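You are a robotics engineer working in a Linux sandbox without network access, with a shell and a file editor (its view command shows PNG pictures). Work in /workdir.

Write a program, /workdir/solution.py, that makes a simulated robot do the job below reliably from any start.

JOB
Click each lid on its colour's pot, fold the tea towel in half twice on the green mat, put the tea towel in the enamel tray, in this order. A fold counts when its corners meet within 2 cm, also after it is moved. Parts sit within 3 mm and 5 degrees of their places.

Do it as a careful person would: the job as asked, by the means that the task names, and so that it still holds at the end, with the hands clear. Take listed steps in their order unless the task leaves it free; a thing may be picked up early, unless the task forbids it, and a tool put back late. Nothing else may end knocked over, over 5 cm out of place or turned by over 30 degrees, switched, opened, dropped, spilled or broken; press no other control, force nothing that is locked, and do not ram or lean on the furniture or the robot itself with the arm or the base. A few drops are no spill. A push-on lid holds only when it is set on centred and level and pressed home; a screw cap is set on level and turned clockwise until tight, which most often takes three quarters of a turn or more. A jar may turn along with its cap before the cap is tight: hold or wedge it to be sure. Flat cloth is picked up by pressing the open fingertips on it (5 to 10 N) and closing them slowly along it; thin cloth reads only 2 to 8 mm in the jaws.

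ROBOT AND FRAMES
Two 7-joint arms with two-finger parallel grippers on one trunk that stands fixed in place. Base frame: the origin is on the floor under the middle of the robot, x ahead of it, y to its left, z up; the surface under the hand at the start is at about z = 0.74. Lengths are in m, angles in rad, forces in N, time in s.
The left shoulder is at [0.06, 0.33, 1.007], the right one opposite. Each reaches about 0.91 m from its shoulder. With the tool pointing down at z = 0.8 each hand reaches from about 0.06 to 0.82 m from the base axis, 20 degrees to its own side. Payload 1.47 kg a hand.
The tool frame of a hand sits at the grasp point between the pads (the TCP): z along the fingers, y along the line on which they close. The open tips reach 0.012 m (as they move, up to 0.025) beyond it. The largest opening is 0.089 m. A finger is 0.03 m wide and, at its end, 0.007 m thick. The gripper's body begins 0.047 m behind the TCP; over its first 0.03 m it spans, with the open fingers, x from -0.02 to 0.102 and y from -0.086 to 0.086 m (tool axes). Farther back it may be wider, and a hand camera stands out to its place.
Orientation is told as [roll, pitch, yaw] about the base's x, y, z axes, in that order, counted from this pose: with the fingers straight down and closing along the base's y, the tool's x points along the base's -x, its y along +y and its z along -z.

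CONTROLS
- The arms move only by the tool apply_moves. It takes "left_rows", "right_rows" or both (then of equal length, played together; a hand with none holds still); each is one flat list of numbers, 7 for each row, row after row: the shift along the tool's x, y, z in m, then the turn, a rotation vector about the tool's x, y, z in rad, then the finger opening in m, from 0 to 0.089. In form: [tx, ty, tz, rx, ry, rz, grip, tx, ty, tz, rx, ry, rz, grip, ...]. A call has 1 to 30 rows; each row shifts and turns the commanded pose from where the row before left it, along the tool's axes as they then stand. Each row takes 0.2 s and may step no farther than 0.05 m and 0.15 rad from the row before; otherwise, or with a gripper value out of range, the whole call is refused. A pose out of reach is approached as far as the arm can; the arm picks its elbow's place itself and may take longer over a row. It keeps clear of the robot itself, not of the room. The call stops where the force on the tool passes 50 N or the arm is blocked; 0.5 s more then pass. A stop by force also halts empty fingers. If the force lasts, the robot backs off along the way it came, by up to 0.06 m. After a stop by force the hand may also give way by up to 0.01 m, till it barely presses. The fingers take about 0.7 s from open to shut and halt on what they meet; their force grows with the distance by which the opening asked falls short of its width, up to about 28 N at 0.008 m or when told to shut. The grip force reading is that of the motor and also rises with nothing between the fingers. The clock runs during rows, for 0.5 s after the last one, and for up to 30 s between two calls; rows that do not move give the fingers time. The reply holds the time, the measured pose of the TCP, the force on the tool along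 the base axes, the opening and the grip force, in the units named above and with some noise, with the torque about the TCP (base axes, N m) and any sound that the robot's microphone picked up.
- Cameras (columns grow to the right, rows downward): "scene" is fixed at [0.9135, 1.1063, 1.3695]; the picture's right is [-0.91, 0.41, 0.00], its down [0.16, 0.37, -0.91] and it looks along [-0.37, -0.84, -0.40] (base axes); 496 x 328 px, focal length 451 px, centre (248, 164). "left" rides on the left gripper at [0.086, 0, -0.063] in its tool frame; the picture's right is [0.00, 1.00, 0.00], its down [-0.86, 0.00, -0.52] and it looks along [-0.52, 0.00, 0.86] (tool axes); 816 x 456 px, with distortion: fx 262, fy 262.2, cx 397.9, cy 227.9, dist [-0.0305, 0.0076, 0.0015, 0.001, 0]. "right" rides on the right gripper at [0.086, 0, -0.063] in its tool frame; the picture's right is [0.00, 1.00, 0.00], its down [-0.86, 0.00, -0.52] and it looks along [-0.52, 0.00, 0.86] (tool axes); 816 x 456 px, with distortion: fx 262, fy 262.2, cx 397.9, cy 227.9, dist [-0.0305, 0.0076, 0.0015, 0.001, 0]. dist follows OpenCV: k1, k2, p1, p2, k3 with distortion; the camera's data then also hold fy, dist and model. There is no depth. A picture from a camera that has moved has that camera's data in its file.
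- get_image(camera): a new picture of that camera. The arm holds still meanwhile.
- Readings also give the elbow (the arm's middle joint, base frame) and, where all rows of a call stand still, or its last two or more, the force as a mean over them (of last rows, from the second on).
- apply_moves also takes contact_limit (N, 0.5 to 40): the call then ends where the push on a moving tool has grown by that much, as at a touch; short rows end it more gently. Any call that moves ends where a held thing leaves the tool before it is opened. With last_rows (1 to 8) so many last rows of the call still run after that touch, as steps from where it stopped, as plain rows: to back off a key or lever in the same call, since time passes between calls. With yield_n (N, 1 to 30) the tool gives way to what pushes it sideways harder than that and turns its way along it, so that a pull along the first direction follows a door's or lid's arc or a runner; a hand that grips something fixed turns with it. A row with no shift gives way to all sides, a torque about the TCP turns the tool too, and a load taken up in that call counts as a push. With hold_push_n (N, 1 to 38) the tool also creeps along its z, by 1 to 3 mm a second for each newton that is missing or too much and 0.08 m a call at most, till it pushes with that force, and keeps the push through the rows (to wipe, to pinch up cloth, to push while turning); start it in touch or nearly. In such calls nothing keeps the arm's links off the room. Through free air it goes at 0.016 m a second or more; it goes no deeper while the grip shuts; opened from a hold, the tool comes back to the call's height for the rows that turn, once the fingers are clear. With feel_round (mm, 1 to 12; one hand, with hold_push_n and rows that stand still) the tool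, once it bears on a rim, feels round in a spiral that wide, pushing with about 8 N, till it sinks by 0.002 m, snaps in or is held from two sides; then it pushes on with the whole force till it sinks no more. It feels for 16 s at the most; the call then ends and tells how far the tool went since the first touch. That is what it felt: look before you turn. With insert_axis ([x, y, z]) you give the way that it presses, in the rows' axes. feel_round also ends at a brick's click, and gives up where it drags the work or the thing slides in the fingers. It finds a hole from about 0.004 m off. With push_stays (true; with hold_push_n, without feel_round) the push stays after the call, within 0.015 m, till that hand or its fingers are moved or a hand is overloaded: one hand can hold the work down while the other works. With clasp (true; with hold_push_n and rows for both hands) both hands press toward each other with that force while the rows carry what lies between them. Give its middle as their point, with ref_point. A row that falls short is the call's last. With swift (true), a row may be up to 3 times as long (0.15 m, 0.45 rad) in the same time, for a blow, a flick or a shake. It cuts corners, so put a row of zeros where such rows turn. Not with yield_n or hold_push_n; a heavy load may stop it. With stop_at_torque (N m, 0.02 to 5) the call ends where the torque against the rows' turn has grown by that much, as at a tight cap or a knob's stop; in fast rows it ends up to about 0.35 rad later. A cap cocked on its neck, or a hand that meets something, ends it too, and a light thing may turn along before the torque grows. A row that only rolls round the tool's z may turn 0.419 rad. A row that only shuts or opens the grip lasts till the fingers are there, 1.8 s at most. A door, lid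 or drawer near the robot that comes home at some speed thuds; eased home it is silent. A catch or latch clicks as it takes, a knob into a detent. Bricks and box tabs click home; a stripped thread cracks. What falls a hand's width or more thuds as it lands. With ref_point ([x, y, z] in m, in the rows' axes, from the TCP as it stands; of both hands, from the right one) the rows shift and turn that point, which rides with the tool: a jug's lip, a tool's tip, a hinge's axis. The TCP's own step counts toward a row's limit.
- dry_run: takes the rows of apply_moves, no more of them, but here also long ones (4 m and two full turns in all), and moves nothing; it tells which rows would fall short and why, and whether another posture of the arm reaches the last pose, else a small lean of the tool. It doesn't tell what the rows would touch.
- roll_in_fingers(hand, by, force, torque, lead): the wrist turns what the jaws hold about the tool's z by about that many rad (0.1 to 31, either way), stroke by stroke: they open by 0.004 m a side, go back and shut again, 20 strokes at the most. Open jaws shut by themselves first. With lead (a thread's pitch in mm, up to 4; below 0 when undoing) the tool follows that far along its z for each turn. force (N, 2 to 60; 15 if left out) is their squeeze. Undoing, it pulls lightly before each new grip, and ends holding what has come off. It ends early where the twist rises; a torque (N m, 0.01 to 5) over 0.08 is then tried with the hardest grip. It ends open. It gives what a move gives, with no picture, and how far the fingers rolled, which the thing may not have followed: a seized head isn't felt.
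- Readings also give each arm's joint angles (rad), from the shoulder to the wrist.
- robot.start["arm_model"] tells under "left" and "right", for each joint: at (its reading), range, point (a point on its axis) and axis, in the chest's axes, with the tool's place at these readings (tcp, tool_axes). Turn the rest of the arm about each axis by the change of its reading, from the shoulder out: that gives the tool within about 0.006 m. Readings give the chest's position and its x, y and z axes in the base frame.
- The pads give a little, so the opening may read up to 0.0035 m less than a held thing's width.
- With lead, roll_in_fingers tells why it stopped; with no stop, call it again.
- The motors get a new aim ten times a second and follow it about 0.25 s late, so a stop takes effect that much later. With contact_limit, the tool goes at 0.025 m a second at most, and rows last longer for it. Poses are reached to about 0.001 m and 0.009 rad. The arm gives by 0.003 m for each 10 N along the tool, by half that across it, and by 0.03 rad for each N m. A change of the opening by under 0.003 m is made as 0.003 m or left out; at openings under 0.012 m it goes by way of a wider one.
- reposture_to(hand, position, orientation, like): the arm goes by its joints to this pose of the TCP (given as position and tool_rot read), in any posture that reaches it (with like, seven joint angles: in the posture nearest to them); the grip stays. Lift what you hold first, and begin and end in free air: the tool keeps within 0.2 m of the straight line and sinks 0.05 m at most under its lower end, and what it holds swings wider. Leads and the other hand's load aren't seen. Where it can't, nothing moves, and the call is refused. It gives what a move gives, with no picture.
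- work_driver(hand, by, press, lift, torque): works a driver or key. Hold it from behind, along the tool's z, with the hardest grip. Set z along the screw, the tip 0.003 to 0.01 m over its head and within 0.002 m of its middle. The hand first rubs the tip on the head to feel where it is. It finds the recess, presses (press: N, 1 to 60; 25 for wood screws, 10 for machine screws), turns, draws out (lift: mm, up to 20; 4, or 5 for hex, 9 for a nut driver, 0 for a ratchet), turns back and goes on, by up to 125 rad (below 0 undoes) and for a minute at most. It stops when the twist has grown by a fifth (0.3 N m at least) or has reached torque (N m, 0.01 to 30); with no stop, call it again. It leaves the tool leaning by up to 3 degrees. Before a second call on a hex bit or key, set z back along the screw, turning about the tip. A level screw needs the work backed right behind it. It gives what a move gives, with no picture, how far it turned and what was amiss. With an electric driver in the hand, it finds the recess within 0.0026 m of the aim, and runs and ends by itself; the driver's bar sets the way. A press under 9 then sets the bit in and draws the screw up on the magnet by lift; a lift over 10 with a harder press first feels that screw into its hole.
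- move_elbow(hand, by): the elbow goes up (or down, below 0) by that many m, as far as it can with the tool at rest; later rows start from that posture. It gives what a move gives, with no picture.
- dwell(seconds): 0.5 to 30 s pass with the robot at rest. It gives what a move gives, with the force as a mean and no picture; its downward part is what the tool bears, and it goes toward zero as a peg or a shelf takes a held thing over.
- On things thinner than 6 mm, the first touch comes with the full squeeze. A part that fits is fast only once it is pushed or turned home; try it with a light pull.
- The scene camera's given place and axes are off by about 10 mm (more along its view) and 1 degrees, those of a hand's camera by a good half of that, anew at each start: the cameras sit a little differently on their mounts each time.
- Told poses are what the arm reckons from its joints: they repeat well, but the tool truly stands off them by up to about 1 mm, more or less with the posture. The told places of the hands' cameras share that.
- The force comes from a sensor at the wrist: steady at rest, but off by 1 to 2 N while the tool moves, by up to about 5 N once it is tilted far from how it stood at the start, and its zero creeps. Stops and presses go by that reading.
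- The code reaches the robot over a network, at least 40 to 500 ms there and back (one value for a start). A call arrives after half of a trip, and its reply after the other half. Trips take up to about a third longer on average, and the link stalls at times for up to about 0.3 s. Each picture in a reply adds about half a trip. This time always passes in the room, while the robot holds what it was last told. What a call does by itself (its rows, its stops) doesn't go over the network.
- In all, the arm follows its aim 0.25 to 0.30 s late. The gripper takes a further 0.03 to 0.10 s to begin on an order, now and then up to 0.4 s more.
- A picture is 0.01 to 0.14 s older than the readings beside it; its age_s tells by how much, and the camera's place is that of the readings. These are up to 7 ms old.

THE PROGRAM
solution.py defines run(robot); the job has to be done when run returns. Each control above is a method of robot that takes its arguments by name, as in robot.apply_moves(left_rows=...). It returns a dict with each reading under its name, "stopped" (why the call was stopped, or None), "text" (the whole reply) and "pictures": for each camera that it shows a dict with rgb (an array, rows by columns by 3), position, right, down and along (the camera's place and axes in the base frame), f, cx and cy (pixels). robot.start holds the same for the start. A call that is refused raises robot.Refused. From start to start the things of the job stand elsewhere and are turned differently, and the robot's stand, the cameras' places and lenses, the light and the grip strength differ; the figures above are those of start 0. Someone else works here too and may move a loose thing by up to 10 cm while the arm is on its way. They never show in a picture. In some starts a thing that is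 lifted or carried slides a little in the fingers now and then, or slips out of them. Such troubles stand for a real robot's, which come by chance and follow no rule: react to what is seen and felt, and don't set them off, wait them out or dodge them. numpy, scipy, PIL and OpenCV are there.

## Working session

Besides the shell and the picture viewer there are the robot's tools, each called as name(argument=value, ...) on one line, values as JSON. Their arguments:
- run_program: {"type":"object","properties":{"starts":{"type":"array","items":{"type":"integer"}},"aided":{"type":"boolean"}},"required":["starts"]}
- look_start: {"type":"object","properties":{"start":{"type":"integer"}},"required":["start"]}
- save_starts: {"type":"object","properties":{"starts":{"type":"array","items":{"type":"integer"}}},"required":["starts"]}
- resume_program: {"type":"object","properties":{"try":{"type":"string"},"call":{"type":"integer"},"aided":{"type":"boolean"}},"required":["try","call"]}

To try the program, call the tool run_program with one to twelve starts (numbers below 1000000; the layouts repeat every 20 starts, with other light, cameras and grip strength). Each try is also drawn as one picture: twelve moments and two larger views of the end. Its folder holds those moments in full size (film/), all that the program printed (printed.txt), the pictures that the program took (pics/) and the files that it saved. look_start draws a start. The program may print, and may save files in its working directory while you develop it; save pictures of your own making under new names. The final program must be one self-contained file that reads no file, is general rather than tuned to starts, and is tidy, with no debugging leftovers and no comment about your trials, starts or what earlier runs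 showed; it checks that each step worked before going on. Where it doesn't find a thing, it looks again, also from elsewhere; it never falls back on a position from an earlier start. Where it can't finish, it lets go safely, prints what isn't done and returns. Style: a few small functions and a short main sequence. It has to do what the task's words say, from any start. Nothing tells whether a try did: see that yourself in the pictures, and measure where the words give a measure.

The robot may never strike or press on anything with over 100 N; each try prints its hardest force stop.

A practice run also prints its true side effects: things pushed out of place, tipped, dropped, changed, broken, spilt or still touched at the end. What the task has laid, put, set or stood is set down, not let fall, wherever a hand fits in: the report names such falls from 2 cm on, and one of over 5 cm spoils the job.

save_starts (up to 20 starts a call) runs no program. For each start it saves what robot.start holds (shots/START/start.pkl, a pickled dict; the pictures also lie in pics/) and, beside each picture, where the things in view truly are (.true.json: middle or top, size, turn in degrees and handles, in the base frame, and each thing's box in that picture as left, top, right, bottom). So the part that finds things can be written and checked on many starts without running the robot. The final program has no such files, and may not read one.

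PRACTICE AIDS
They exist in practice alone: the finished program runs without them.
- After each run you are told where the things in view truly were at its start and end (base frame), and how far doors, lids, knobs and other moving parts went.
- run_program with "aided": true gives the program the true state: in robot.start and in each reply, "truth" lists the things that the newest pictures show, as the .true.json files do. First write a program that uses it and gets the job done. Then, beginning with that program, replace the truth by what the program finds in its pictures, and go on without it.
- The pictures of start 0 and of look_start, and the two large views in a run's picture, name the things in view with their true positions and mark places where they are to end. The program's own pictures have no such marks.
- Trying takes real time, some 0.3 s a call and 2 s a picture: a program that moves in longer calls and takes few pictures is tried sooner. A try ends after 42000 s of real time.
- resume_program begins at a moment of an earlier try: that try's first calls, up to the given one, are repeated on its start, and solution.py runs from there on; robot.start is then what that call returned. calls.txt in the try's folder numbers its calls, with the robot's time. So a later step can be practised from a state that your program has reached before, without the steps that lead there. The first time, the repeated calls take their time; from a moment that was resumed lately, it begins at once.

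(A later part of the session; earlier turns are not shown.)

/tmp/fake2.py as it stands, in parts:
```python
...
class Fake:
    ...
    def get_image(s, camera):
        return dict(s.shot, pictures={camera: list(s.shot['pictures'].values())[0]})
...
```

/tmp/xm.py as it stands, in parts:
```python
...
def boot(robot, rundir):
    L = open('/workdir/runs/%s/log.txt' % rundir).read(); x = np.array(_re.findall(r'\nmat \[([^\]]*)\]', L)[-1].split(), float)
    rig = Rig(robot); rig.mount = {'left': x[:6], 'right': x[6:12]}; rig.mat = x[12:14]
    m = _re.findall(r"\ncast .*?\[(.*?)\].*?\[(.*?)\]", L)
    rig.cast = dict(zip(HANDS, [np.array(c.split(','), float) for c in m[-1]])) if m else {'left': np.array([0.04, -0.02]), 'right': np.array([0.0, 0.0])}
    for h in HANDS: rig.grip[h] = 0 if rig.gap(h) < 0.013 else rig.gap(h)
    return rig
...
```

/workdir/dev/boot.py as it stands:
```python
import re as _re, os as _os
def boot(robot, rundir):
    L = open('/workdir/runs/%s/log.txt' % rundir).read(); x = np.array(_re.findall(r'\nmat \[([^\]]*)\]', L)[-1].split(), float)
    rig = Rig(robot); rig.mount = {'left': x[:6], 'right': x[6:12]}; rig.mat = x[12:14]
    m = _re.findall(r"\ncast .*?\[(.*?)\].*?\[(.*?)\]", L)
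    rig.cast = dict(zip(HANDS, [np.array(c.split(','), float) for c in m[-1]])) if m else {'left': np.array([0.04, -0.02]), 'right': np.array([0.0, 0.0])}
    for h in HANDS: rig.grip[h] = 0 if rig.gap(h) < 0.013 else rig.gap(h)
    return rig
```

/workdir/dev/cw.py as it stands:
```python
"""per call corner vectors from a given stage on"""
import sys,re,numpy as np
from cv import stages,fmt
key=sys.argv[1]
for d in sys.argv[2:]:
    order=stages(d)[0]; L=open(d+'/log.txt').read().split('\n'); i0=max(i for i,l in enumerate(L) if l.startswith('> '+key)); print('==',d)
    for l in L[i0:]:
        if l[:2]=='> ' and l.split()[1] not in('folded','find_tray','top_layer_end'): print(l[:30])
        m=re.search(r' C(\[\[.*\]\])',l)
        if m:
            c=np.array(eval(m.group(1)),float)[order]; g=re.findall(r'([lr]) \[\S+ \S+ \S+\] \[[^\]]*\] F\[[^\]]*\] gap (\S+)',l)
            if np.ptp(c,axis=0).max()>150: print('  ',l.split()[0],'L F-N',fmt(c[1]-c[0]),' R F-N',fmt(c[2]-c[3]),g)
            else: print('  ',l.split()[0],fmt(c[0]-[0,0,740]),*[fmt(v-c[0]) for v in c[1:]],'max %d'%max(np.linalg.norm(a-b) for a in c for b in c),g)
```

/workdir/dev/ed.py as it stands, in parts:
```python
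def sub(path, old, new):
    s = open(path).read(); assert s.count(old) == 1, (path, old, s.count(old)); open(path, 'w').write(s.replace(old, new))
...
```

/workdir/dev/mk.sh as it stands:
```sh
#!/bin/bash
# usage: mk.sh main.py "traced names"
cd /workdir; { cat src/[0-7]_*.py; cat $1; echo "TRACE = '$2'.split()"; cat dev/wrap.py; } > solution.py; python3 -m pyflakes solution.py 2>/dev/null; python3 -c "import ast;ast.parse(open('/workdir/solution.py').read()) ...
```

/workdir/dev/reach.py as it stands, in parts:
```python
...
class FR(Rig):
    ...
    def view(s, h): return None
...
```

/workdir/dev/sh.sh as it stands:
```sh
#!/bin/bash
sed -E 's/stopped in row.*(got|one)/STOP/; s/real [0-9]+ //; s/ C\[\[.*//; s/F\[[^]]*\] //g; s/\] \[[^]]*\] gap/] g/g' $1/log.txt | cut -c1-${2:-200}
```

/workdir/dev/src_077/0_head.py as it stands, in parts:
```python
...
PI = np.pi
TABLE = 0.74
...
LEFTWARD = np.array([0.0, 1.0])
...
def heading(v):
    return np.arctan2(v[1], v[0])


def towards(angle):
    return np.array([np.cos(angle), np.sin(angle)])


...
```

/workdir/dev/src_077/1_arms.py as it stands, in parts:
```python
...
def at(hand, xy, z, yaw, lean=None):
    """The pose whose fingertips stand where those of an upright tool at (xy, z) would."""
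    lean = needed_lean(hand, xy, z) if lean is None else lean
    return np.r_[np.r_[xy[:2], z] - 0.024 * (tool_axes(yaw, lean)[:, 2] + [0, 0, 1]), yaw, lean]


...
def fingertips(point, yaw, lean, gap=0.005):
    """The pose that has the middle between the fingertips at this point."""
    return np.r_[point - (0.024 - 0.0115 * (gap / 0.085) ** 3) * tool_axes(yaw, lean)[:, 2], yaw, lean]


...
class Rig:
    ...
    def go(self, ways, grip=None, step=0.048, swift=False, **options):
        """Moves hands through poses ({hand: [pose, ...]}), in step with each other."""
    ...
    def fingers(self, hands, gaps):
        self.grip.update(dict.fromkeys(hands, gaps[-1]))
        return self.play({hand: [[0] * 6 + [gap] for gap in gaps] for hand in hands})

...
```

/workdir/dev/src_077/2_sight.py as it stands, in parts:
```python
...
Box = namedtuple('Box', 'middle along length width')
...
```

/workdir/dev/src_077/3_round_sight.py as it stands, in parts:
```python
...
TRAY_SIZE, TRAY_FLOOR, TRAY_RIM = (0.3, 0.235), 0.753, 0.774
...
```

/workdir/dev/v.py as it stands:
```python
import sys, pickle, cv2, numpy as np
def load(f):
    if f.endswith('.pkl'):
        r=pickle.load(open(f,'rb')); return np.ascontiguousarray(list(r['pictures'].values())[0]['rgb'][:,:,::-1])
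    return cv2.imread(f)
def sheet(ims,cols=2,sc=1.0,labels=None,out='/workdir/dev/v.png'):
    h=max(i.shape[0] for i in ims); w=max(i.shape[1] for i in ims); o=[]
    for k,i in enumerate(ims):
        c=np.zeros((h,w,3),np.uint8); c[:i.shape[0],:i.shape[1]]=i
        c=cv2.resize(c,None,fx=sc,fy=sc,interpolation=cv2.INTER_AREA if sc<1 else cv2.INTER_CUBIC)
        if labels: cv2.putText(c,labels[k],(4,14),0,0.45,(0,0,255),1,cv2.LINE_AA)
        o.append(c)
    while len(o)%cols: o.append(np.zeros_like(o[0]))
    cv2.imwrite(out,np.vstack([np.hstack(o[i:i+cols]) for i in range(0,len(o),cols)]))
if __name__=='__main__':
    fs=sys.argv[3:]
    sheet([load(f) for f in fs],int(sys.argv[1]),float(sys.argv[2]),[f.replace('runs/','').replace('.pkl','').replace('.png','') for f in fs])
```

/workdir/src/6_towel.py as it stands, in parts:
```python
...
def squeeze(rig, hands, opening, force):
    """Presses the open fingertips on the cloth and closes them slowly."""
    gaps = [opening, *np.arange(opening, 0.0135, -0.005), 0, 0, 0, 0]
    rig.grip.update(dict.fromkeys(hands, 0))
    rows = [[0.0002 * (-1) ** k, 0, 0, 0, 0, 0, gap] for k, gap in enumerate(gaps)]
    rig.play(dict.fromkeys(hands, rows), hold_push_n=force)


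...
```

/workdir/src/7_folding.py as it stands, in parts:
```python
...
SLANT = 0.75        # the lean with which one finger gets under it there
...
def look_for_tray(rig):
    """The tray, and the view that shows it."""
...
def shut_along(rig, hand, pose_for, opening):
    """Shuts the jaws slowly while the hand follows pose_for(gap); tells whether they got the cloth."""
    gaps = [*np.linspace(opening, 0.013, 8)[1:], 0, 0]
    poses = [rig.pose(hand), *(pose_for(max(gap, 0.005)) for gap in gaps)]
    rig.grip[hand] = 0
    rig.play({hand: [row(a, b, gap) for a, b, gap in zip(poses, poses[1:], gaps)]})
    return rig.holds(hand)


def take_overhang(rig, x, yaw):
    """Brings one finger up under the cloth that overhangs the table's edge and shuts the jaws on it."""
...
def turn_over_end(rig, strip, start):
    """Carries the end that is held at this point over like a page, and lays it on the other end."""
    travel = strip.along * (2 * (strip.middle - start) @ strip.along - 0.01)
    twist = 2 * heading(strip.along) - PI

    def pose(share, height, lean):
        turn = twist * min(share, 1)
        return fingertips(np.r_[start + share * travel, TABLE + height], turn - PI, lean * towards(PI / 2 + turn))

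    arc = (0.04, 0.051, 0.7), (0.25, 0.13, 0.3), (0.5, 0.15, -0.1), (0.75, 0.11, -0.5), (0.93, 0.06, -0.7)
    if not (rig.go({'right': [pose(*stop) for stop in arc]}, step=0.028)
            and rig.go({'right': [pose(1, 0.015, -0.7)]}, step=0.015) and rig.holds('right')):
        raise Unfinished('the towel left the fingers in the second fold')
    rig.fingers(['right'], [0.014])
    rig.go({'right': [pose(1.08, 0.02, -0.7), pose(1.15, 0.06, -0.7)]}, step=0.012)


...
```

```bash
cd /workdir/dev; python3 cw.py hand_over ../runs/083_start{180,186,194,197} ../runs/077_start{161,169} | sed "s/\[('/ /; s/')\]//; s/', '/ /g" | cut -c1-130
```

```text
== ../runs/083_start180
> hand_over 0.4379, 0.0000
   #119 (454,-20,304) ( -2, -4, -2) ( -3,-10, -7) ( -4, -7, -6) max 12  r 0.0053
   #120 (454,-21,305) ( -2, -4, -3) ( -3,-10, -7) ( -4, -7, -7) max 12  l 0.0600
   #121 (453,-20,305) ( -1, -5, -3) ( -2,-10, -7) ( -3, -8, -7) max 12  l 0.0600
   #122 (454,-20,304) ( -2, -5, -2) ( -3,-10, -7) ( -4, -8, -6) max 12  l 0.0053
   #123 (453,-27,287) ( -7,  1, -1) ( -9,-11, -6) (-10, -8, -2) max 15  r 0.0204
   #124 (490, -7,286) ( -8, -7,  1) (-62,-24,-15) (-68,-19,-10) max 71  r 0.0204
   #125 (488,-10,287) ( -8, -7,  0) (-60,-21,-17) (-66,-16,-12) max 68  r 0.0204
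> lower_into ([0.5485, 0.2685]
   #126 (478,159,290) (  2,  9, -2) (  6, 27,-21) ( 10, 34,-10) max 36  l 0.0053
   #128 (479,342, 71) (  2,  4, -7) (  7,  2,-31) ( 27, 24,-28) max 45  l 0.0053
   #129 (477,364, 40) (  1,  4, -6) ( -2, -3,-21) (  6, 16,-17) max 24  l 0.0053
   #130 (477,370, 28) (  0,  1, -7) ( -2,-10,-14) (  5, 10, -6) max 22  l 0.0163
   #131 (472,398, 21) (  0,  0, -6) ( -3,-10, -7) (  4, 10, -6) max 21  l 0.0160
   #132 (472,398, 21) (  0,  0, -6) ( -3,-10, -7) (  4, 10, -6) max 21  l 0.0160
== ../runs/083_start186
> hand_over 0.4383, 0.0000
   #189 (452,-16,299) ( -1, -5,  2) ( -2,-11, -1) ( -3, -9,  0) max 11  r 0.0043
   #190 (453,-16,299) ( -1, -5,  2) ( -2,-11, -1) ( -3, -9,  0) max 11  l 0.0601
   #191 (453,-16,299) ( -1, -5,  2) ( -2,-11, -1) ( -3, -9,  0) max 11  l 0.0601
   #192 (453,-16,299) ( -1, -5,  2) ( -2,-11, -1) ( -3, -9,  0) max 11  l 0.0043
   #193 (460,-18,295) ( -7, -4,  4) ( -6,-11, -1) ( -8,-10, -1) max 12  r 0.0203
   #194 (474,-12,288) (  0, -2,  6) (  0, -6,  0) ( -2, -4,  0) max 7  r 0.0203
   #195 (472,-13,290) (  0, -2,  5) (  1, -6, -1) ( -1, -5, -1) max 7  r 0.0203
> lower_into ([0.5486, 0.3674]
   #196 (481,260,286) ( -3,  9,  3) ( -4, 10, -2) ( -3, 11, -1) max 11  l 0.0043
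   #198 (480,434, 71) ( -1, 10, -5) ( -3,  5,-12) ( -1, 12,-13) max 17  l 0.0043
   #199 (481,460, 41) ( -2,  8, -6) ( -3,  4,-11) ( -3,  7, -8) max 12  l 0.0043
   #200 (483,466, 34) ( -5,  5, -3) ( -5, -1, -9) ( -5,  5, -6) max 10  l 0.0164
   #201 (481,469, 23) ( -5,  3, -6) ( -6, -4, -8) ( -5,  5, -7) max 10  l 0.0164
   #202 (481,469, 23) ( -5,  3, -6) ( -6, -4, -8) ( -5,  5, -7) max 10  l 0.0164
== ../runs/083_start194
> hand_over 0.6567, 0.3400
   #119 (603,-22,307) ( -1, -8, -2) ( -2,-15, -9) ( -3,-18, -9) max 20  r 0.0047
   #120 (603,-22,308) ( -1, -8, -3) ( -2,-15, -9) ( -3,-18,-10) max 20  l 0.0601
   #121 (603,-22,308) ( -1, -8, -3) ( -2,-15, -9) ( -3,-18,-10) max 20  l 0.0601
   #122 (603,-22,308) ( -1, -9, -3) ( -2,-15, -9) ( -3,-18,-10) max 20  l 0.0052
   #123 (603,-30,295) ( -8, -5, -4) ( -8,-14,-13) (-10,-15,-12) max 21  r 0.0200
   #124 (637, -2,292) (  2, -5, -1) (  2,-22,-12) (  2,-23, -9) max 25  r 0.0200
   #125 (636, -5,293) (  2, -4, -1) (  1,-21,-12) (  1,-22, -9) max 24  r 0.0200
> lower_into ([0.7991, 0.3201]
   #126 (721,200,286) ( -4, 10,  0) ( -3, 18,-12) ( -7, 20,-10) max 23  l 0.0052
   #128 (722,389, 69) ( -2,  3, -6) ( -1, -1,-17) (  0, 13,-18) max 22  l 0.0052
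   #129 (722,416, 40) ( -2,  1, -8) ( -3, -6,-19) ( -5,  1,-17) max 20  l 0.0052
   #130 (723,420, 30) ( -3, -1, -7) ( -6, -9,-13) ( -6, -1,-13) max 16  l 0.0161
   #131 (722,421, 24) ( -4, -2, -4) ( -7,-11, -9) ( -7, -2,-10) max 15  l 0.0161
   #132 (722,421, 24) ( -4, -2, -4) ( -7,-11, -9) ( -7, -2,-10) max 15  l 0.0161
== ../runs/083_start197
> hand_over 0.4354, 0.0000
   #127 (453,-17,300) ( -1, -9,  4) ( -2,-10,  6) ( -3,-19, -2) max 19  r 0.0044
   #128 (453,-18,300) ( -1, -9,  4) ( -2,-10,  6) ( -3,-19, -2) max 19  l 0.0601
   #129 (453,-18,300) ( -1, -9,  4) ( -2,-10,  6) ( -3,-18, -2) max 18  l 0.0601
   #130 (453,-18,300) (  0, -9,  4) ( -1,-10,  6) ( -3,-18, -2) max 18  l 0.0121
   #131 (430,-23,249) (-13, -4, -1) (-17, -1, 10) (-29,  5, -4) max 29  r 0.0205
   #132 (432,-25,250) (-16,  1, -4) (-20,  3,  8) (-33, 14, -4) max 36  r 0.0205
   #133 (432,-24,249) (-16,  0, -3) (-20,  2,  9) (-32, 13, -4) max 34  r 0.0205
> lower_into ([0.4999, 0.2684]
   #134 (440,159,250) ( -6,  4,  4) ( -9,  4, 17) ( -7, 23, 12) max 26  l 0.0048
   #136 (438,316, 39) ( -3,  6,  0) ( -5, 15, 10) (  5, 31, -8) max 32  l 0.0048
   #137 (434,334, 20) ( -2,  7,  0) (  0, 23,  4) ( -3, 27, -4) max 27  l 0.0053
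   #138 (434,337, 21) ( -4,  6, -1) ( -4, 22,  0) ( -7, 25, -6) max 26  l 0.0161
   #139 (436,348, 20) ( -3,  7, -1) ( -5, 24,  0) ( -9, 26, -6) max 28  l 0.0161
   #140 (436,348, 20) ( -3,  7, -1) ( -5, 24,  0) ( -9, 26, -6) max 28  l 0.0161
   #142 (436,348, 20) ( -3,  7, -1) ( -5, 24,  0) ( -9, 26, -6) max 28  l 0.0161'), ('r 0.0205
== ../runs/077_start161
> hand_over 0.5081
   #115 (455,-17,298) ( -1, -7, -1) ( -2,-14, -5) ( -3,-13, -2) max 15  r 0.0043
   #116 (455,-17,298) ( -1, -7, -1) ( -2,-14, -5) ( -3,-13, -3) max 15  l 0.0601
   #117 (454,-17,298) ( -1, -7, -1) ( -1,-14, -5) ( -2,-13, -3) max 14  l 0.0601
   #118 (453,-17,298) (  0, -7, -1) ( -1,-14, -5) ( -2,-13, -2) max 14  l 0.0051
   #119 (461,-16,296) ( -5, -8,  2) ( -7,-17, -6) (-10,-16, -3) max 19  r 0.0203
   #120 (461,-16,296) ( -5, -8,  2) ( -7,-17, -6) ( -9,-16, -3) max 19  r 0.0203
   #121 (461,-17,296) ( -5, -8,  1) ( -7,-17, -7) ( -9,-15, -3) max 19  r 0.0203
> lower_into ([0.6509, 0.2675]
   #122 (582,151,290) ( -5,  9, -3) ( -4, 17,-15) ( -3, 21, -7) max 23  l 0.0051
   #124 (581,324, 80) ( -5,  6, -7) ( -3,  6,-23) (  0, 17,-17) max 24  l 0.0051
   #125 (581,353, 44) ( -4,  8, -5) (  0,  6,-26) ( 12, 24,-25) max 36  l 0.0051
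   #126 (583,367, 31) ( -5,  1, -5) ( -3, -8,-17) (  6, 11,-14) max 21  l 0.0164
   #127 (584,370, 22) ( -5, -1, -4) ( -7,-12, -8) ( -1,  9, -8) max 21  l 0.0164
   #128 (584,370, 22) ( -5, -1, -4) ( -7,-12, -8) ( -1,  9, -8) max 21  l 0.0164
   #130 (584,370, 22) ( -5, -1, -4) ( -7,-12, -8) ( -1,  9, -8) max 21  l 0.0164'), ('r 0.0203
== ../runs/077_start169
> hand_over 0.5093
   #236 (452,-116,292) ( -1, -7,  9) ( -2,-15,-18) ( -3,-18,  8) max 28  r 0.0043
   #237 (452,-117,292) (  0, -7,  8) ( -1,-15,-18) ( -2,-17,  8) max 27  l 0.0601
   #238 (452,-117,292) (  0, -7,  8) ( -1,-15,-18) ( -2,-17,  8) max 27  l 0.0601
   #239 (452,-117,292) (  0, -7,  8) ( -1,-15,-18) ( -2,-17,  8) max 27  l 0.0053
   #240 (455,-119,291) (  2, -7,  9) ( -1,-13,-19) ( -3,-17,  7) max 28  r 0.0205
   #241 (457,-120,289) (  2, -5, 10) ( -1,-11,-17) ( -4,-16,  9) max 27  r 0.0205
   #242 (457,-120,289) (  2, -5, 10) ( -1,-11,-17) ( -3,-16,  9) max 27  r 0.0205
> lower_into ([0.6502, 0.1699]
   #243 (583, 56,283) (-10, -2,  5) (  0,  3,-21) ( -8, 25,  1) max 32  l 0.0053
   #245 (583,230, 74) ( -9,  4,  4) (  1, -9,-20) ( -7, 22,-12) max 33  l 0.0053
   #246 (583,254, 42) ( -9,  4,  2) (  0,-12,-18) ( -4, 23,-16) max 35  l 0.0053
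   #247 (583,256, 38) (-10,  7,  4) (  0,-14,-13) ( -2, 22,-23) max 37  l 0.0161
   #248 (583,260, 28) ( -9, 10, -1) (  0,-13, -6) (-15, 21,-14) max 38  l 0.0161
   #249 (583,260, 28) ( -9, 10, -1) (  0,-13, -6) (-15, 21,-14) max 38  l 0.0161
```

```bash
cd /workdir; python3 dev/crop.py 4 4,3,2,1 runs/083_start{180,183,186,194,197}
```

```text
(no output)
```

View /workdir/dev/v.png

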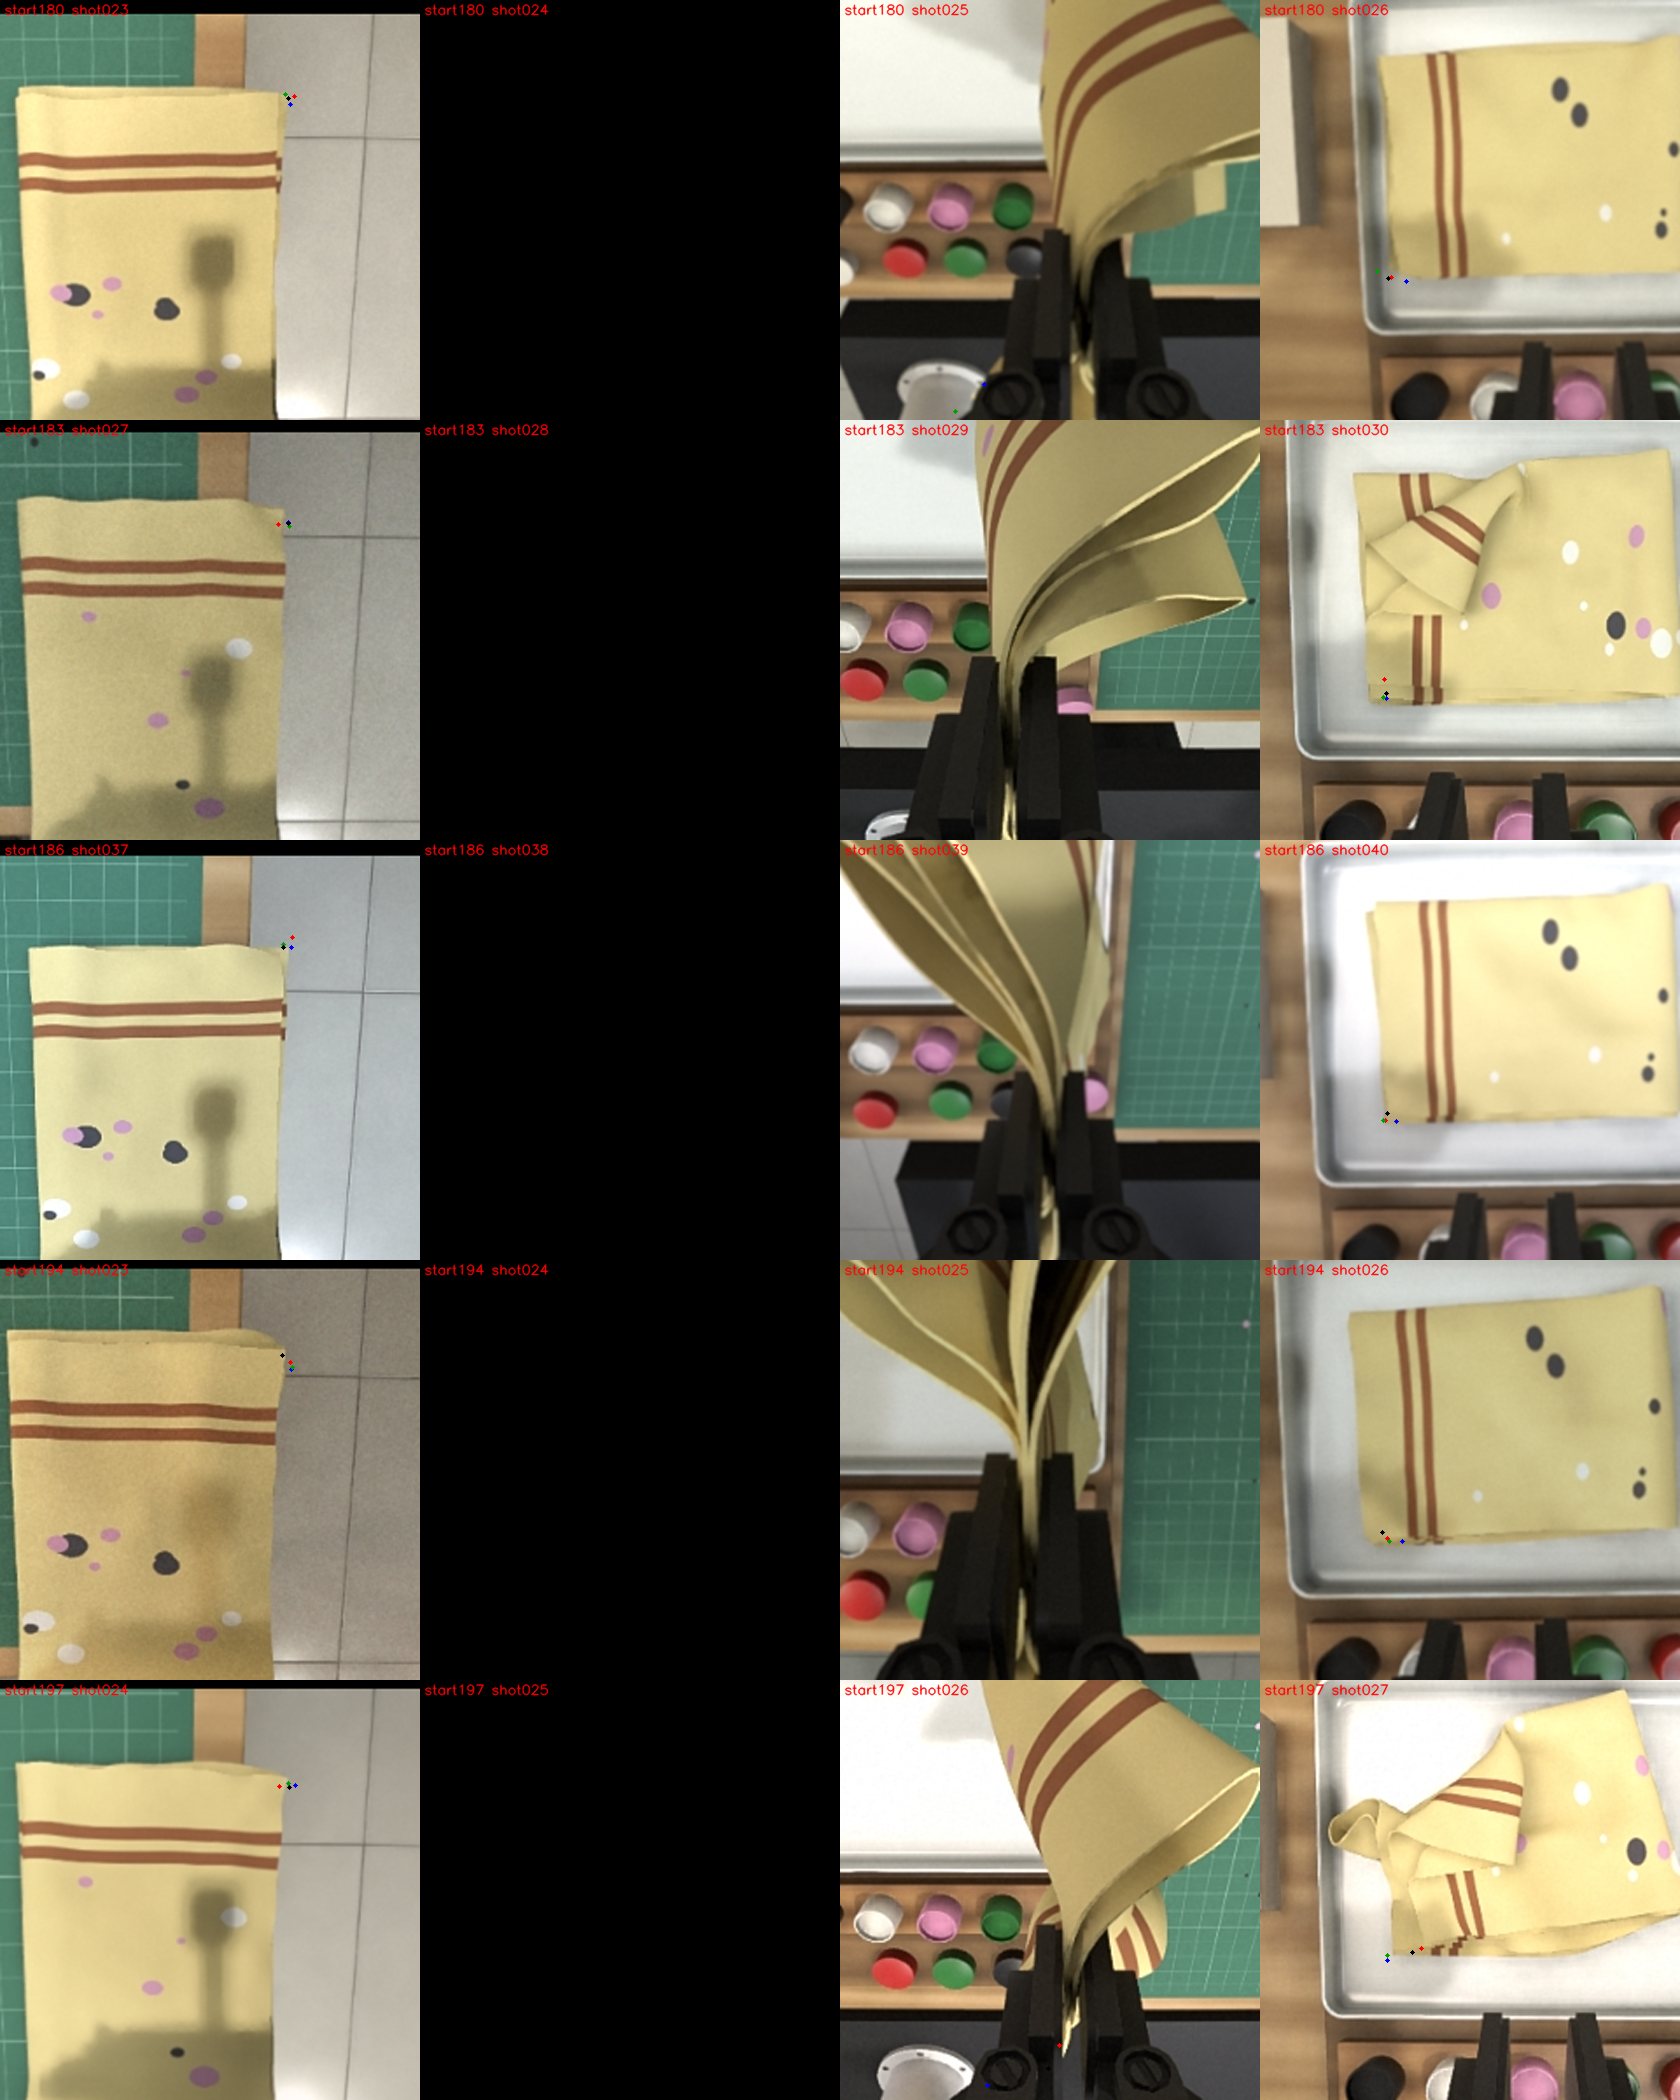

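```bash
cd /workdir; python3 - <<'EOF'
import sys; sys.path.insert(0,'dev')
from ed import *
sub('src/6_towel.py',"-0.005), 0, 0, 0, 0]","-0.005), *[0] * 7]")
sub('src/7_folding.py',"    gaps = [*np.linspace(opening, 0.013, 8)[1:], 0, 0]\n","    gaps = [*np.linspace(opening, 0.013, 8)[1:], 0, 0, 0, 0, 0]\n")
sub('src/7_folding.py',"@ strip.along - 0.01)","@ strip.along - 0.005)")
EOF
dev/sh.sh runs/083_start183 210 | tail -48
cat > dev/xc.py <<'EOF'
GAMMA = 0.63
def hand_over2(rig, x, DR=0.055, tilt=0.7):
    corners = np.array([max(0.45, rig.mat[0] - 0.15), min(-0.02, rig.mat[1] + 0.2), TABLE + 0.33])
    ends, side = np.array([0, np.sin(tilt), -np.cos(tilt)]), np.array([0, -np.cos(tilt), -np.sin(tilt)])
    diag = np.sin(GAMMA) * ends + np.cos(GAMMA) * side
    def right(depth):
        return fingertips(corners + DR * side + depth * ends, -1.5 * PI, tilt * LEFTWARD)
    def left(depth, gap=0.075):
        return fingertips(corners + depth * diag, 1.5 * PI, (tilt + GAMMA - PI / 2) * LEFTWARD, gap)
    lift = [fingertips(np.array([x + dx, rig.edge + y, TABLE + z]), -turn * PI, SLANT * LEFTWARD)
            for dx, y, z, turn in ((0, 0.01, 0.05, 2), (-0.04, 0.07, 0.2, 1.8), (-0.06, 0.14, 0.28, 1.5))]
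    rig.go({'right': [*lift, right(0.024)]}, step=0.042)
    rig.go({'left': [left(-0.08)]}, grip=0.075, swift=True)
    rig.view('left'); rig.robot.get_image(camera='scene')
    rig.go({'left': [left(-0.025), left(0.033)]}, grip=0.075, step=0.025)
    rig.view('left')
    shut_along(rig, 'left', lambda gap: left(0.033, gap), 0.075)
    rig.view('left')
    rig.fingers(['right'], [0.02])
    rig.go({'right': [right(-0.036)]}, step=0.02)
    rig.go({'right': [at('right', rig.mat + [-0.05, 0.1], 1.0, -1.5 * PI, 0.6 * LEFTWARD)]}, swift=True)

def tray_pose(tray):
    m = towards(heading(tray.along) + GAMMA)
    def pose(s, height, lean):
        return fingertips(np.r_[tray.middle + (0.1 - s) * m, TRAY_FLOOR + height], heading(m) + PI / 2, -lean * m)
    return pose
def run(robot):
    rig = boot(robot, '083_start183'); rig.edge = EDGE
    tray = TRAY; x = X0 + 0.025 - 0.055
    take_overhang(rig, x, -2 * PI)
    hand_over2(rig, x)
    pose = tray_pose(tray)
    for k, (l0, l1) in enumerate(((0, 0.3), (0.7, 0.7), (-0.3, 0.3))):
        rig.go({'left': [pose(0.24, 0.29, l0)]}); rig.view('right'); rig.view('left')
        rig.go({'left': [pose(0.24, 0.245, l0), pose(0.12, 0.135, (l0 + l1) / 2)]}, step=0.028); rig.view('right')
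        rig.go({'left': [pose(0.03, 0.05, l1), pose(0.005, 0.025, 0.6)]}, step=0.028); rig.view('right')
        if k < 2: rig.go({'left': [pose(0.03, 0.05, l1), pose(0.24, 0.29, 0)]})
    rig.go({'left': [pose(0, 0.017, 0.6)]}, step=0.005, contact_limit=6)
    rig.fingers(['left'], [0.016])
    rig.go({'left': [pose(-0.028, 0.026, 0.55), pose(-0.04, 0.06, 0.3)]}, step=0.012)
    look_for_tray(rig)
EOF
```

```text
> top_layer_end ([0.4224, -0.2641], [-0.0098, 1.0], 0.2189, 0.1595), 0.7500
< top_layer_end [0.4214, -0.1606]
< fold_second ([0.4224, -0.2641], [-0.0098, 1.0], 0.2189, 0.1595)
> lay_in_tray ([0.4224, -0.2641], [-0.0098, 1.0], 0.2189, 0.1595)
> slide_to_edge ([0.4224, -0.2641], [-0.0098, 1.0], 0.2189, 0.1595), 0.3692, [1.0, 0.0], 0
  #130 t=283.2 r [0.422, -0.2646, 0.8234] g 0.0843 0.0   D[6, 8, 10, 3, 5, 11] Z[1, 11, 4, 2]
  #131 t=284.8 r [0.4214, -0.2643, 0.7615] g 0.0843 0.1   D[6, 8, 10, 3, 5, 11] Z[1, 11, 4, 2]
  #132 t=286.8 r [0.4225, -0.2641, 0.7573] g 0.0853 1.8 {'hold_push_n': 5}  D[6, 7, 9, 3, 5, 10] Z[1, 10, 4, 2]
  #133 t=292.0 r [0.3701, -0.514, 0.7567] g 0.0857 2.7 {'hold_push_n': 5}  D[6, 8, 10, 3, 5, 11] Z[-5, 4, -4, -6]
  #134 t=294.3 l [0.4497, 0.2823, 1.02] g 0.0887 0.1 r [0.2884, -0.5139, 0.9496] g 0.0884 0.0   D[6, 8, 10, 4, 6, 12] Z[-5, 5, -3, -6]
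  #135 shot027_right [[0.478, -0.586, 0.735], [0.475, -0.589, 0.745], [0.476, -0.592, 0.737], [0.479, -0.592, 0.734]] open 0.27 d [6, 8, 10, 4, 6, 12]
< slide_to_edge ([0.371, -0.5146], [0.9999, 0.0124], 0.2189, 0.1595)
  #136 t=296.1 l [0.4988, 0.2725, 0.987] g 0.0887 0.0   D[6, 8, 10, 4, 6, 12] Z[-5, 5, -3, -6]
  #137 shot028_left [[0.478, -0.586, 0.735], [0.475, -0.589, 0.745], [0.476, -0.592, 0.737], [0.479, -0.592, 0.734]] open 0.27 d [6, 8, 10, 4, 6, 12]
> find_tray 
< find_tray ([0.5972, 0.2711], [-0.0052, 1.0], 0.2991, 0.2327)
> take_overhang 0.4564, -6.2832
  #138 t=299.2 r [0.4558, -0.6036, 0.8459] g 0.0745 0.0   D[6, 8, 10, 4, 6, 12] Z[-5, 5, -3, -6]
  #139 t=302.0 r [0.4575, -0.559, 0.7484] g 0.0745 0.1   D[6, 8, 10, 4, 6, 12] Z[-5, 5, -3, -6]
  #140 t=303.4 r [0.456, -0.5586, 0.7808] g 0.0745 0.1   D[7, 8, 12, 4, 10, 11] Z[15, 27, 23, 20]
  #141 t=305.9 r [0.4575, -0.5873, 0.7671] g 0.0048 27.6   D[10, 3, 15, 3, 12, 7] Z[20, 32, 30, 28]
< take_overhang None
> hand_over 0.4564, 0.0000
  #142 t=311.3 r [0.4513, -0.0354, 1.0245] g 0.0044 27.7   D[10, 5, 17, 2, 12, 7] Z[295, 297, 299, 298]
  #143 t=313.1 l [0.4503, 0.1101, 1.0953] g 0.0598 0.1   D[10, 5, 17, 2, 12, 7] Z[296, 298, 299, 299]
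  #144 t=314.9 l [0.4502, 0.028, 1.0015] g 0.0598 0.1   D[10, 4, 17, 3, 13, 7] Z[296, 298, 299, 299]
  #145 t=323.8 l [0.4509, 0.031, 1.0053] g 0.0044 27.8   D[10, 5, 17, 2, 12, 7] Z[295, 298, 299, 299]
  #146 t=324.9 r [0.4513, -0.0356, 1.0253] g 0.0204 0.1   D[11, 12, 21, 3, 13, 14] Z[290, 289, 294, 295]
  #147 t=326.5 r [0.4502, -0.0823, 1.071] g 0.0204 0.0   D[4, 21, 22, 5, 3, 23] Z[286, 289, 289, 284]
  #148 t=328.4 r [0.3519, -0.4704, 1.0508] g 0.0204 0.0   D[5, 21, 21, 5, 3, 23] Z[287, 290, 289, 285]
< hand_over None
> lower_into ([0.5972, 0.2711], [-0.0052, 1.0], 0.2991, 0.2327), 0.0000
  #149 t=331.8 l [0.5875, 0.1614, 1.0372] g 0.0044 28.0   D[15, 14, 29, 2, 17, 15] Z[289, 280, 284, 286]
  #150 shot029_left [[0.537, 0.146, 1.029], [0.522, 0.171, 1.02], [0.522, 0.156, 1.024], [0.524, 0.156, 1.026]] open 0.07 d [16, 15, 30, 2, 18, 16]
> find_tray 
< find_tray None
  #151 t=335.4 l [0.5868, 0.3392, 0.8221] g 0.0044 27.8   D[19, 21, 39, 3, 21, 22] Z[79, 45, 63, 63]
  #152 t=338.0 l [0.5873, 0.3652, 0.7892] g 0.0044 27.7 {'contact_limit': 6}  D[19, 10, 31, 3, 22, 12] Z[47, 22, 31, 32]
  #153 t=339.2 l [0.5872, 0.3649, 0.7893] g 0.0156 0.2   D[13, 9, 23, 3, 16, 11] Z[36, 16, 25, 27]
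  #154 t=341.5 l [0.586, 0.3973, 0.8363] g 0.0156 0.1   D[10, 8, 16, 3, 13, 10] Z[22, 14, 22, 23]
< lower_into None
  #155 t=343.7 l [0.4992, 0.2736, 0.9856] g 0.0156 0.1   D[10, 8, 16, 3, 13, 10] Z[22, 14, 22, 23]
  #156 shot030_left [[0.533, 0.374, 0.762], [0.519, 0.376, 0.754], [0.52, 0.375, 0.762], [0.523, 0.373, 0.763]] open 0.25 d [10, 8, 16, 3, 13, 10]
> find_tray 
< find_tray ([0.5978, 0.2716], [-0.0003, 1.0], 0.2988, 0.2331)
> folded <(367, 2)>, 0.2165, 0.0250
< folded ([0.5962, 0.2739], [-0.0709, 0.9975], 0.2085, 0.1571)
< lay_in_tray None
```

```bash
cd /workdir; cat > /tmp/h.py <<'EOF'
EDGE=-0.5698; TRAY=Box(np.array([0.5972, 0.2711]), np.array([-0.0052, 1.0]), 0.2991, 0.2327); X0=0.4564
EOF
cat dev/boot.py /tmp/h.py dev/xc.py > /tmp/xm.py; dev/mk.sh /tmp/xm.py "take_overhang"
```

```text
(no output)
```

resume_program(try="083_start183", call=137, aided=true)

```text
start 183: the program ran to its end; ended at 373 s after 43 calls; force stops 0; side effects: none; picture: runs/084_start183/film.png
truly, at the start (base frame, m): pot lid middle [0.357, 0.209, 0.757], turned -90.0 degrees; pot lid middle [0.337, 0.433, 0.754], turned 119.0 degrees; pot lid middle [0.324, 0.128, 0.755], turned -28.0 degrees; pot lid middle [0.357, 0.27, 0.757], turned -90.0 degrees; pot lid middle [0.357, 0.332, 0.757], turned -90.0 degrees; tea towel middle [0.414, -0.411, 0.76], its own corners [[0.416, -0.376, 0.741], [0.51, -0.512, 0.744], [0.457, -0.446, 0.791], [0.299, -0.308, 0.741]], 28% lying open; green mat top [0.55, -0.22, 0.74], turned 90.0 degrees; enamel tray top [0.6, 0.27, 0.753], turned -90.0 degrees; finger paint set middle [0.435, 0.27, 0.769], turned -90.0 degrees; finger paint board middle [0.525, 0.27, 0.744], turned -90.0 degrees; enamel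 tray middle [0.6, 0.27, 0.761], turned -90.0 degrees; drying rack middle [0.63, 0.615, 0.754], turned -90.0 degrees
truly, at the end (base frame, m): pot lid middle [0.357, 0.209, 0.757], turned -90.0 degrees; pot lid middle [0.337, 0.433, 0.754], turned 119.0 degrees; pot lid middle [0.324, 0.128, 0.755], turned -28.0 degrees; pot lid middle [0.357, 0.27, 0.757], turned -90.0 degrees; pot lid middle [0.357, 0.332, 0.757], turned -90.0 degrees; tea towel middle [0.582, 0.281, 0.764], its own corners [[0.532, 0.369, 0.782], [0.512, 0.367, 0.754], [0.518, 0.377, 0.766], [0.526, 0.376, 0.767]], 20% lying open; green mat top [0.55, -0.22, 0.74], turned 90.0 degrees; enamel tray top [0.6, 0.27, 0.753], turned -90.0 degrees; finger paint set middle [0.435, 0.27, 0.769], turned -90.0 degrees; finger paint board middle [0.525, 0.27, 0.744], turned -90.0 degrees; enamel tray middle [0.6, 0.27, 0.761], turned -90.0 degrees; drying rack middle [0.63, 0.615, 0.754], turned -90.0 degrees
```

```bash
cd /workdir; dev/sh.sh runs/084_start183 170 | grep -v shot; cat dev/v.py; ls runs/084_start183; python3 dev/v.py 4 0.58 runs/084_start183/shot*.pkl
```

```text
> take_overhang 0.4264, -6.2832
  #1 t=299.3 r [0.4259, -0.6031, 0.8458] g 0.0745 0.0   D[6, 8, 10, 4, 6, 12] Z[-5, 5, -3, -6]
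  #2 t=302.1 r [0.4266, -0.5596, 0.749] g 0.0745 0.1   D[6, 8, 10, 4, 6, 12] Z[-5, 5, -3, -6]
  #3 t=303.4 r [0.4265, -0.5585, 0.78] g 0.0745 0.0   D[7, 7, 12, 4, 9, 10] Z[9, 21, 16, 13]
  #4 t=306.6 r [0.4275, -0.587, 0.7671] g 0.0044 27.6   D[15, 10, 25, 4, 18, 12] Z[11, 34, 29, 26]
< take_overhang None
  #5 t=312.0 r [0.4509, -0.0598, 1.0272] g 0.0041 27.9   D[30, 12, 40, 6, 32, 17] Z[302, 314, 318, 318]
  #6 t=313.8 l [0.4511, 0.0028, 1.1625] g 0.0748 0.2   D[25, 12, 37, 7, 29, 17] Z[304, 314, 319, 318]
  #9 t=316.4 l [0.4495, -0.0247, 1.0536] g 0.0748 0.1   D[25, 13, 38, 7, 29, 18] Z[304, 314, 319, 318]
  #11 t=330.6 l [0.4506, -0.0214, 1.0612] g 0.0041 28.4   D[7, 4, 7, 6, 9, 9] Z[309, 315, 318, 315]
  #13 t=332.2 r [0.4509, -0.0605, 1.0274] g 0.0204 0.1   D[7, 3, 7, 6, 8, 9] Z[309, 315, 317, 315]
  #14 t=334.6 r [0.4502, -0.0997, 1.0803] g 0.0201 0.1   D[7, 4, 7, 6, 9, 9] Z[309, 315, 318, 315]
  #15 t=336.4 r [0.4987, -0.1315, 0.9969] g 0.0201 0.1   D[7, 5, 8, 6, 9, 10] Z[309, 315, 318, 315]
  #16 t=338.9 l [0.6805, 0.1585, 1.0683] g 0.0041 28.1   D[8, 5, 7, 6, 9, 9] Z[315, 320, 324, 322]
  #19 t=342.0 l [0.6067, 0.2571, 0.912] g 0.0041 28.2   D[7, 4, 6, 5, 7, 8] Z[160, 164, 167, 166]
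  #21 t=344.7 l [0.5328, 0.3577, 0.7979] g 0.0041 27.8   D[7, 5, 5, 5, 8, 8] Z[48, 50, 54, 53]
  #23 t=348.1 l [0.6806, 0.1591, 1.0661] g 0.0041 27.5   D[8, 4, 7, 5, 8, 8] Z[313, 318, 321, 320]
  #24 t=350.1 l [0.6705, 0.1705, 1.0619] g 0.0041 28.0   D[7, 3, 5, 5, 7, 7] Z[313, 315, 318, 318]
  #27 t=353.3 l [0.6, 0.2673, 0.9066] g 0.0041 28.0   D[7, 5, 6, 5, 8, 8] Z[158, 159, 163, 162]
  #29 t=355.9 l [0.5334, 0.3584, 0.7973] g 0.0041 27.9   D[7, 4, 6, 5, 7, 8] Z[48, 50, 53, 53]
  #31 t=359.0 l [0.6794, 0.1585, 1.0671] g 0.0041 28.2   D[7, 4, 6, 4, 8, 7] Z[314, 319, 322, 321]
  #32 t=360.1 l [0.6792, 0.1585, 1.0671] g 0.0041 27.5   left hand out of reach, approached as far as the arm can: row 1 (row 1: the arm is stretched; short by 0.003 m an
  #35 t=361.8 l [0.6792, 0.1584, 1.0661] g 0.0041 27.8   left hand out of reach, approached as far as the arm can: row 1 (row 1: the arm is stretched; short by 0.014 m an
  #37 t=366.1 l [0.5308, 0.3584, 0.7981] g 0.0041 27.8   D[7, 3, 5, 5, 7, 7] Z[48, 51, 53, 53]
  #39 t=367.6 l [0.5303, 0.3628, 0.7905] g 0.0041 28.0 {'contact_limit': 6}  D[7, 2, 6, 5, 7, 6] Z[40, 43, 45, 45]
  #40 t=368.8 l [0.53, 0.363, 0.7903] g 0.0160 0.0   D[13, 4, 13, 5, 14, 8] Z[42, 40, 44, 45]
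  #41 t=371.0 l [0.5098, 0.3891, 0.8357] g 0.0160 0.1   D[17, 16, 34, 8, 22, 21] Z[42, 14, 26, 27]
  #42 t=372.6 l [0.4989, 0.2737, 0.9863] g 0.0160 0.1   D[17, 16, 34, 8, 22, 21] Z[42, 14, 26, 27]
import sys, pickle, cv2, numpy as np
def load(f):
    if f.endswith('.pkl'):
        r=pickle.load(open(f,'rb')); return np.ascontiguousarray(list(r['pictures'].values())[0]['rgb'][:,:,::-1])
    return cv2.imread(f)
def sheet(ims,cols=2,sc=1.0,labels=None,out='/workdir/dev/v.png'):
    h=max(i.shape[0] for i in ims); w=max(i.shape[1] for i in ims); o=[]
    for k,i in enumerate(ims):
        c=np.zeros((h,w,3),np.uint8); c[:i.shape[0],:i.shape[1]]=i
        c=cv2.resize(c,None,fx=sc,fy=sc,interpolation=cv2.INTER_AREA if sc<1 else cv2.INTER_CUBIC)
        if labels: cv2.putText(c,labels[k],(4,14),0,0.45,(0,0,255),1,cv2.LINE_AA)
        o.append(c)
    while len(o)%cols: o.append(np.zeros_like(o[0]))
    cv2.imwrite(out,np.vstack([np.hstack(o[i:i+cols]) for i in range(0,len(o),cols)]))
if __name__=='__main__':
    fs=sys.argv[3:]
    sheet([load(f) for f in fs],int(sys.argv[1]),float(sys.argv[2]),[f.replace('runs/','').replace('.pkl','').replace('.png','') for f in fs])
calls.txt
film
film.png
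log.txt
pics
printed.txt
shot001_left.pkl
shot002_scene.pkl
shot003_left.pkl
shot004_left.pkl
shot005_right.pkl
shot006_left.pkl
shot007_right.pkl
shot008_right.pkl
shot009_right.pkl
shot010_left.pkl
shot011_right.pkl
shot012_right.pkl
shot013_right.pkl
shot014_left.pkl
shot015_right.pkl
shot016_right.pkl
shot017_left.pkl
solution.py
```

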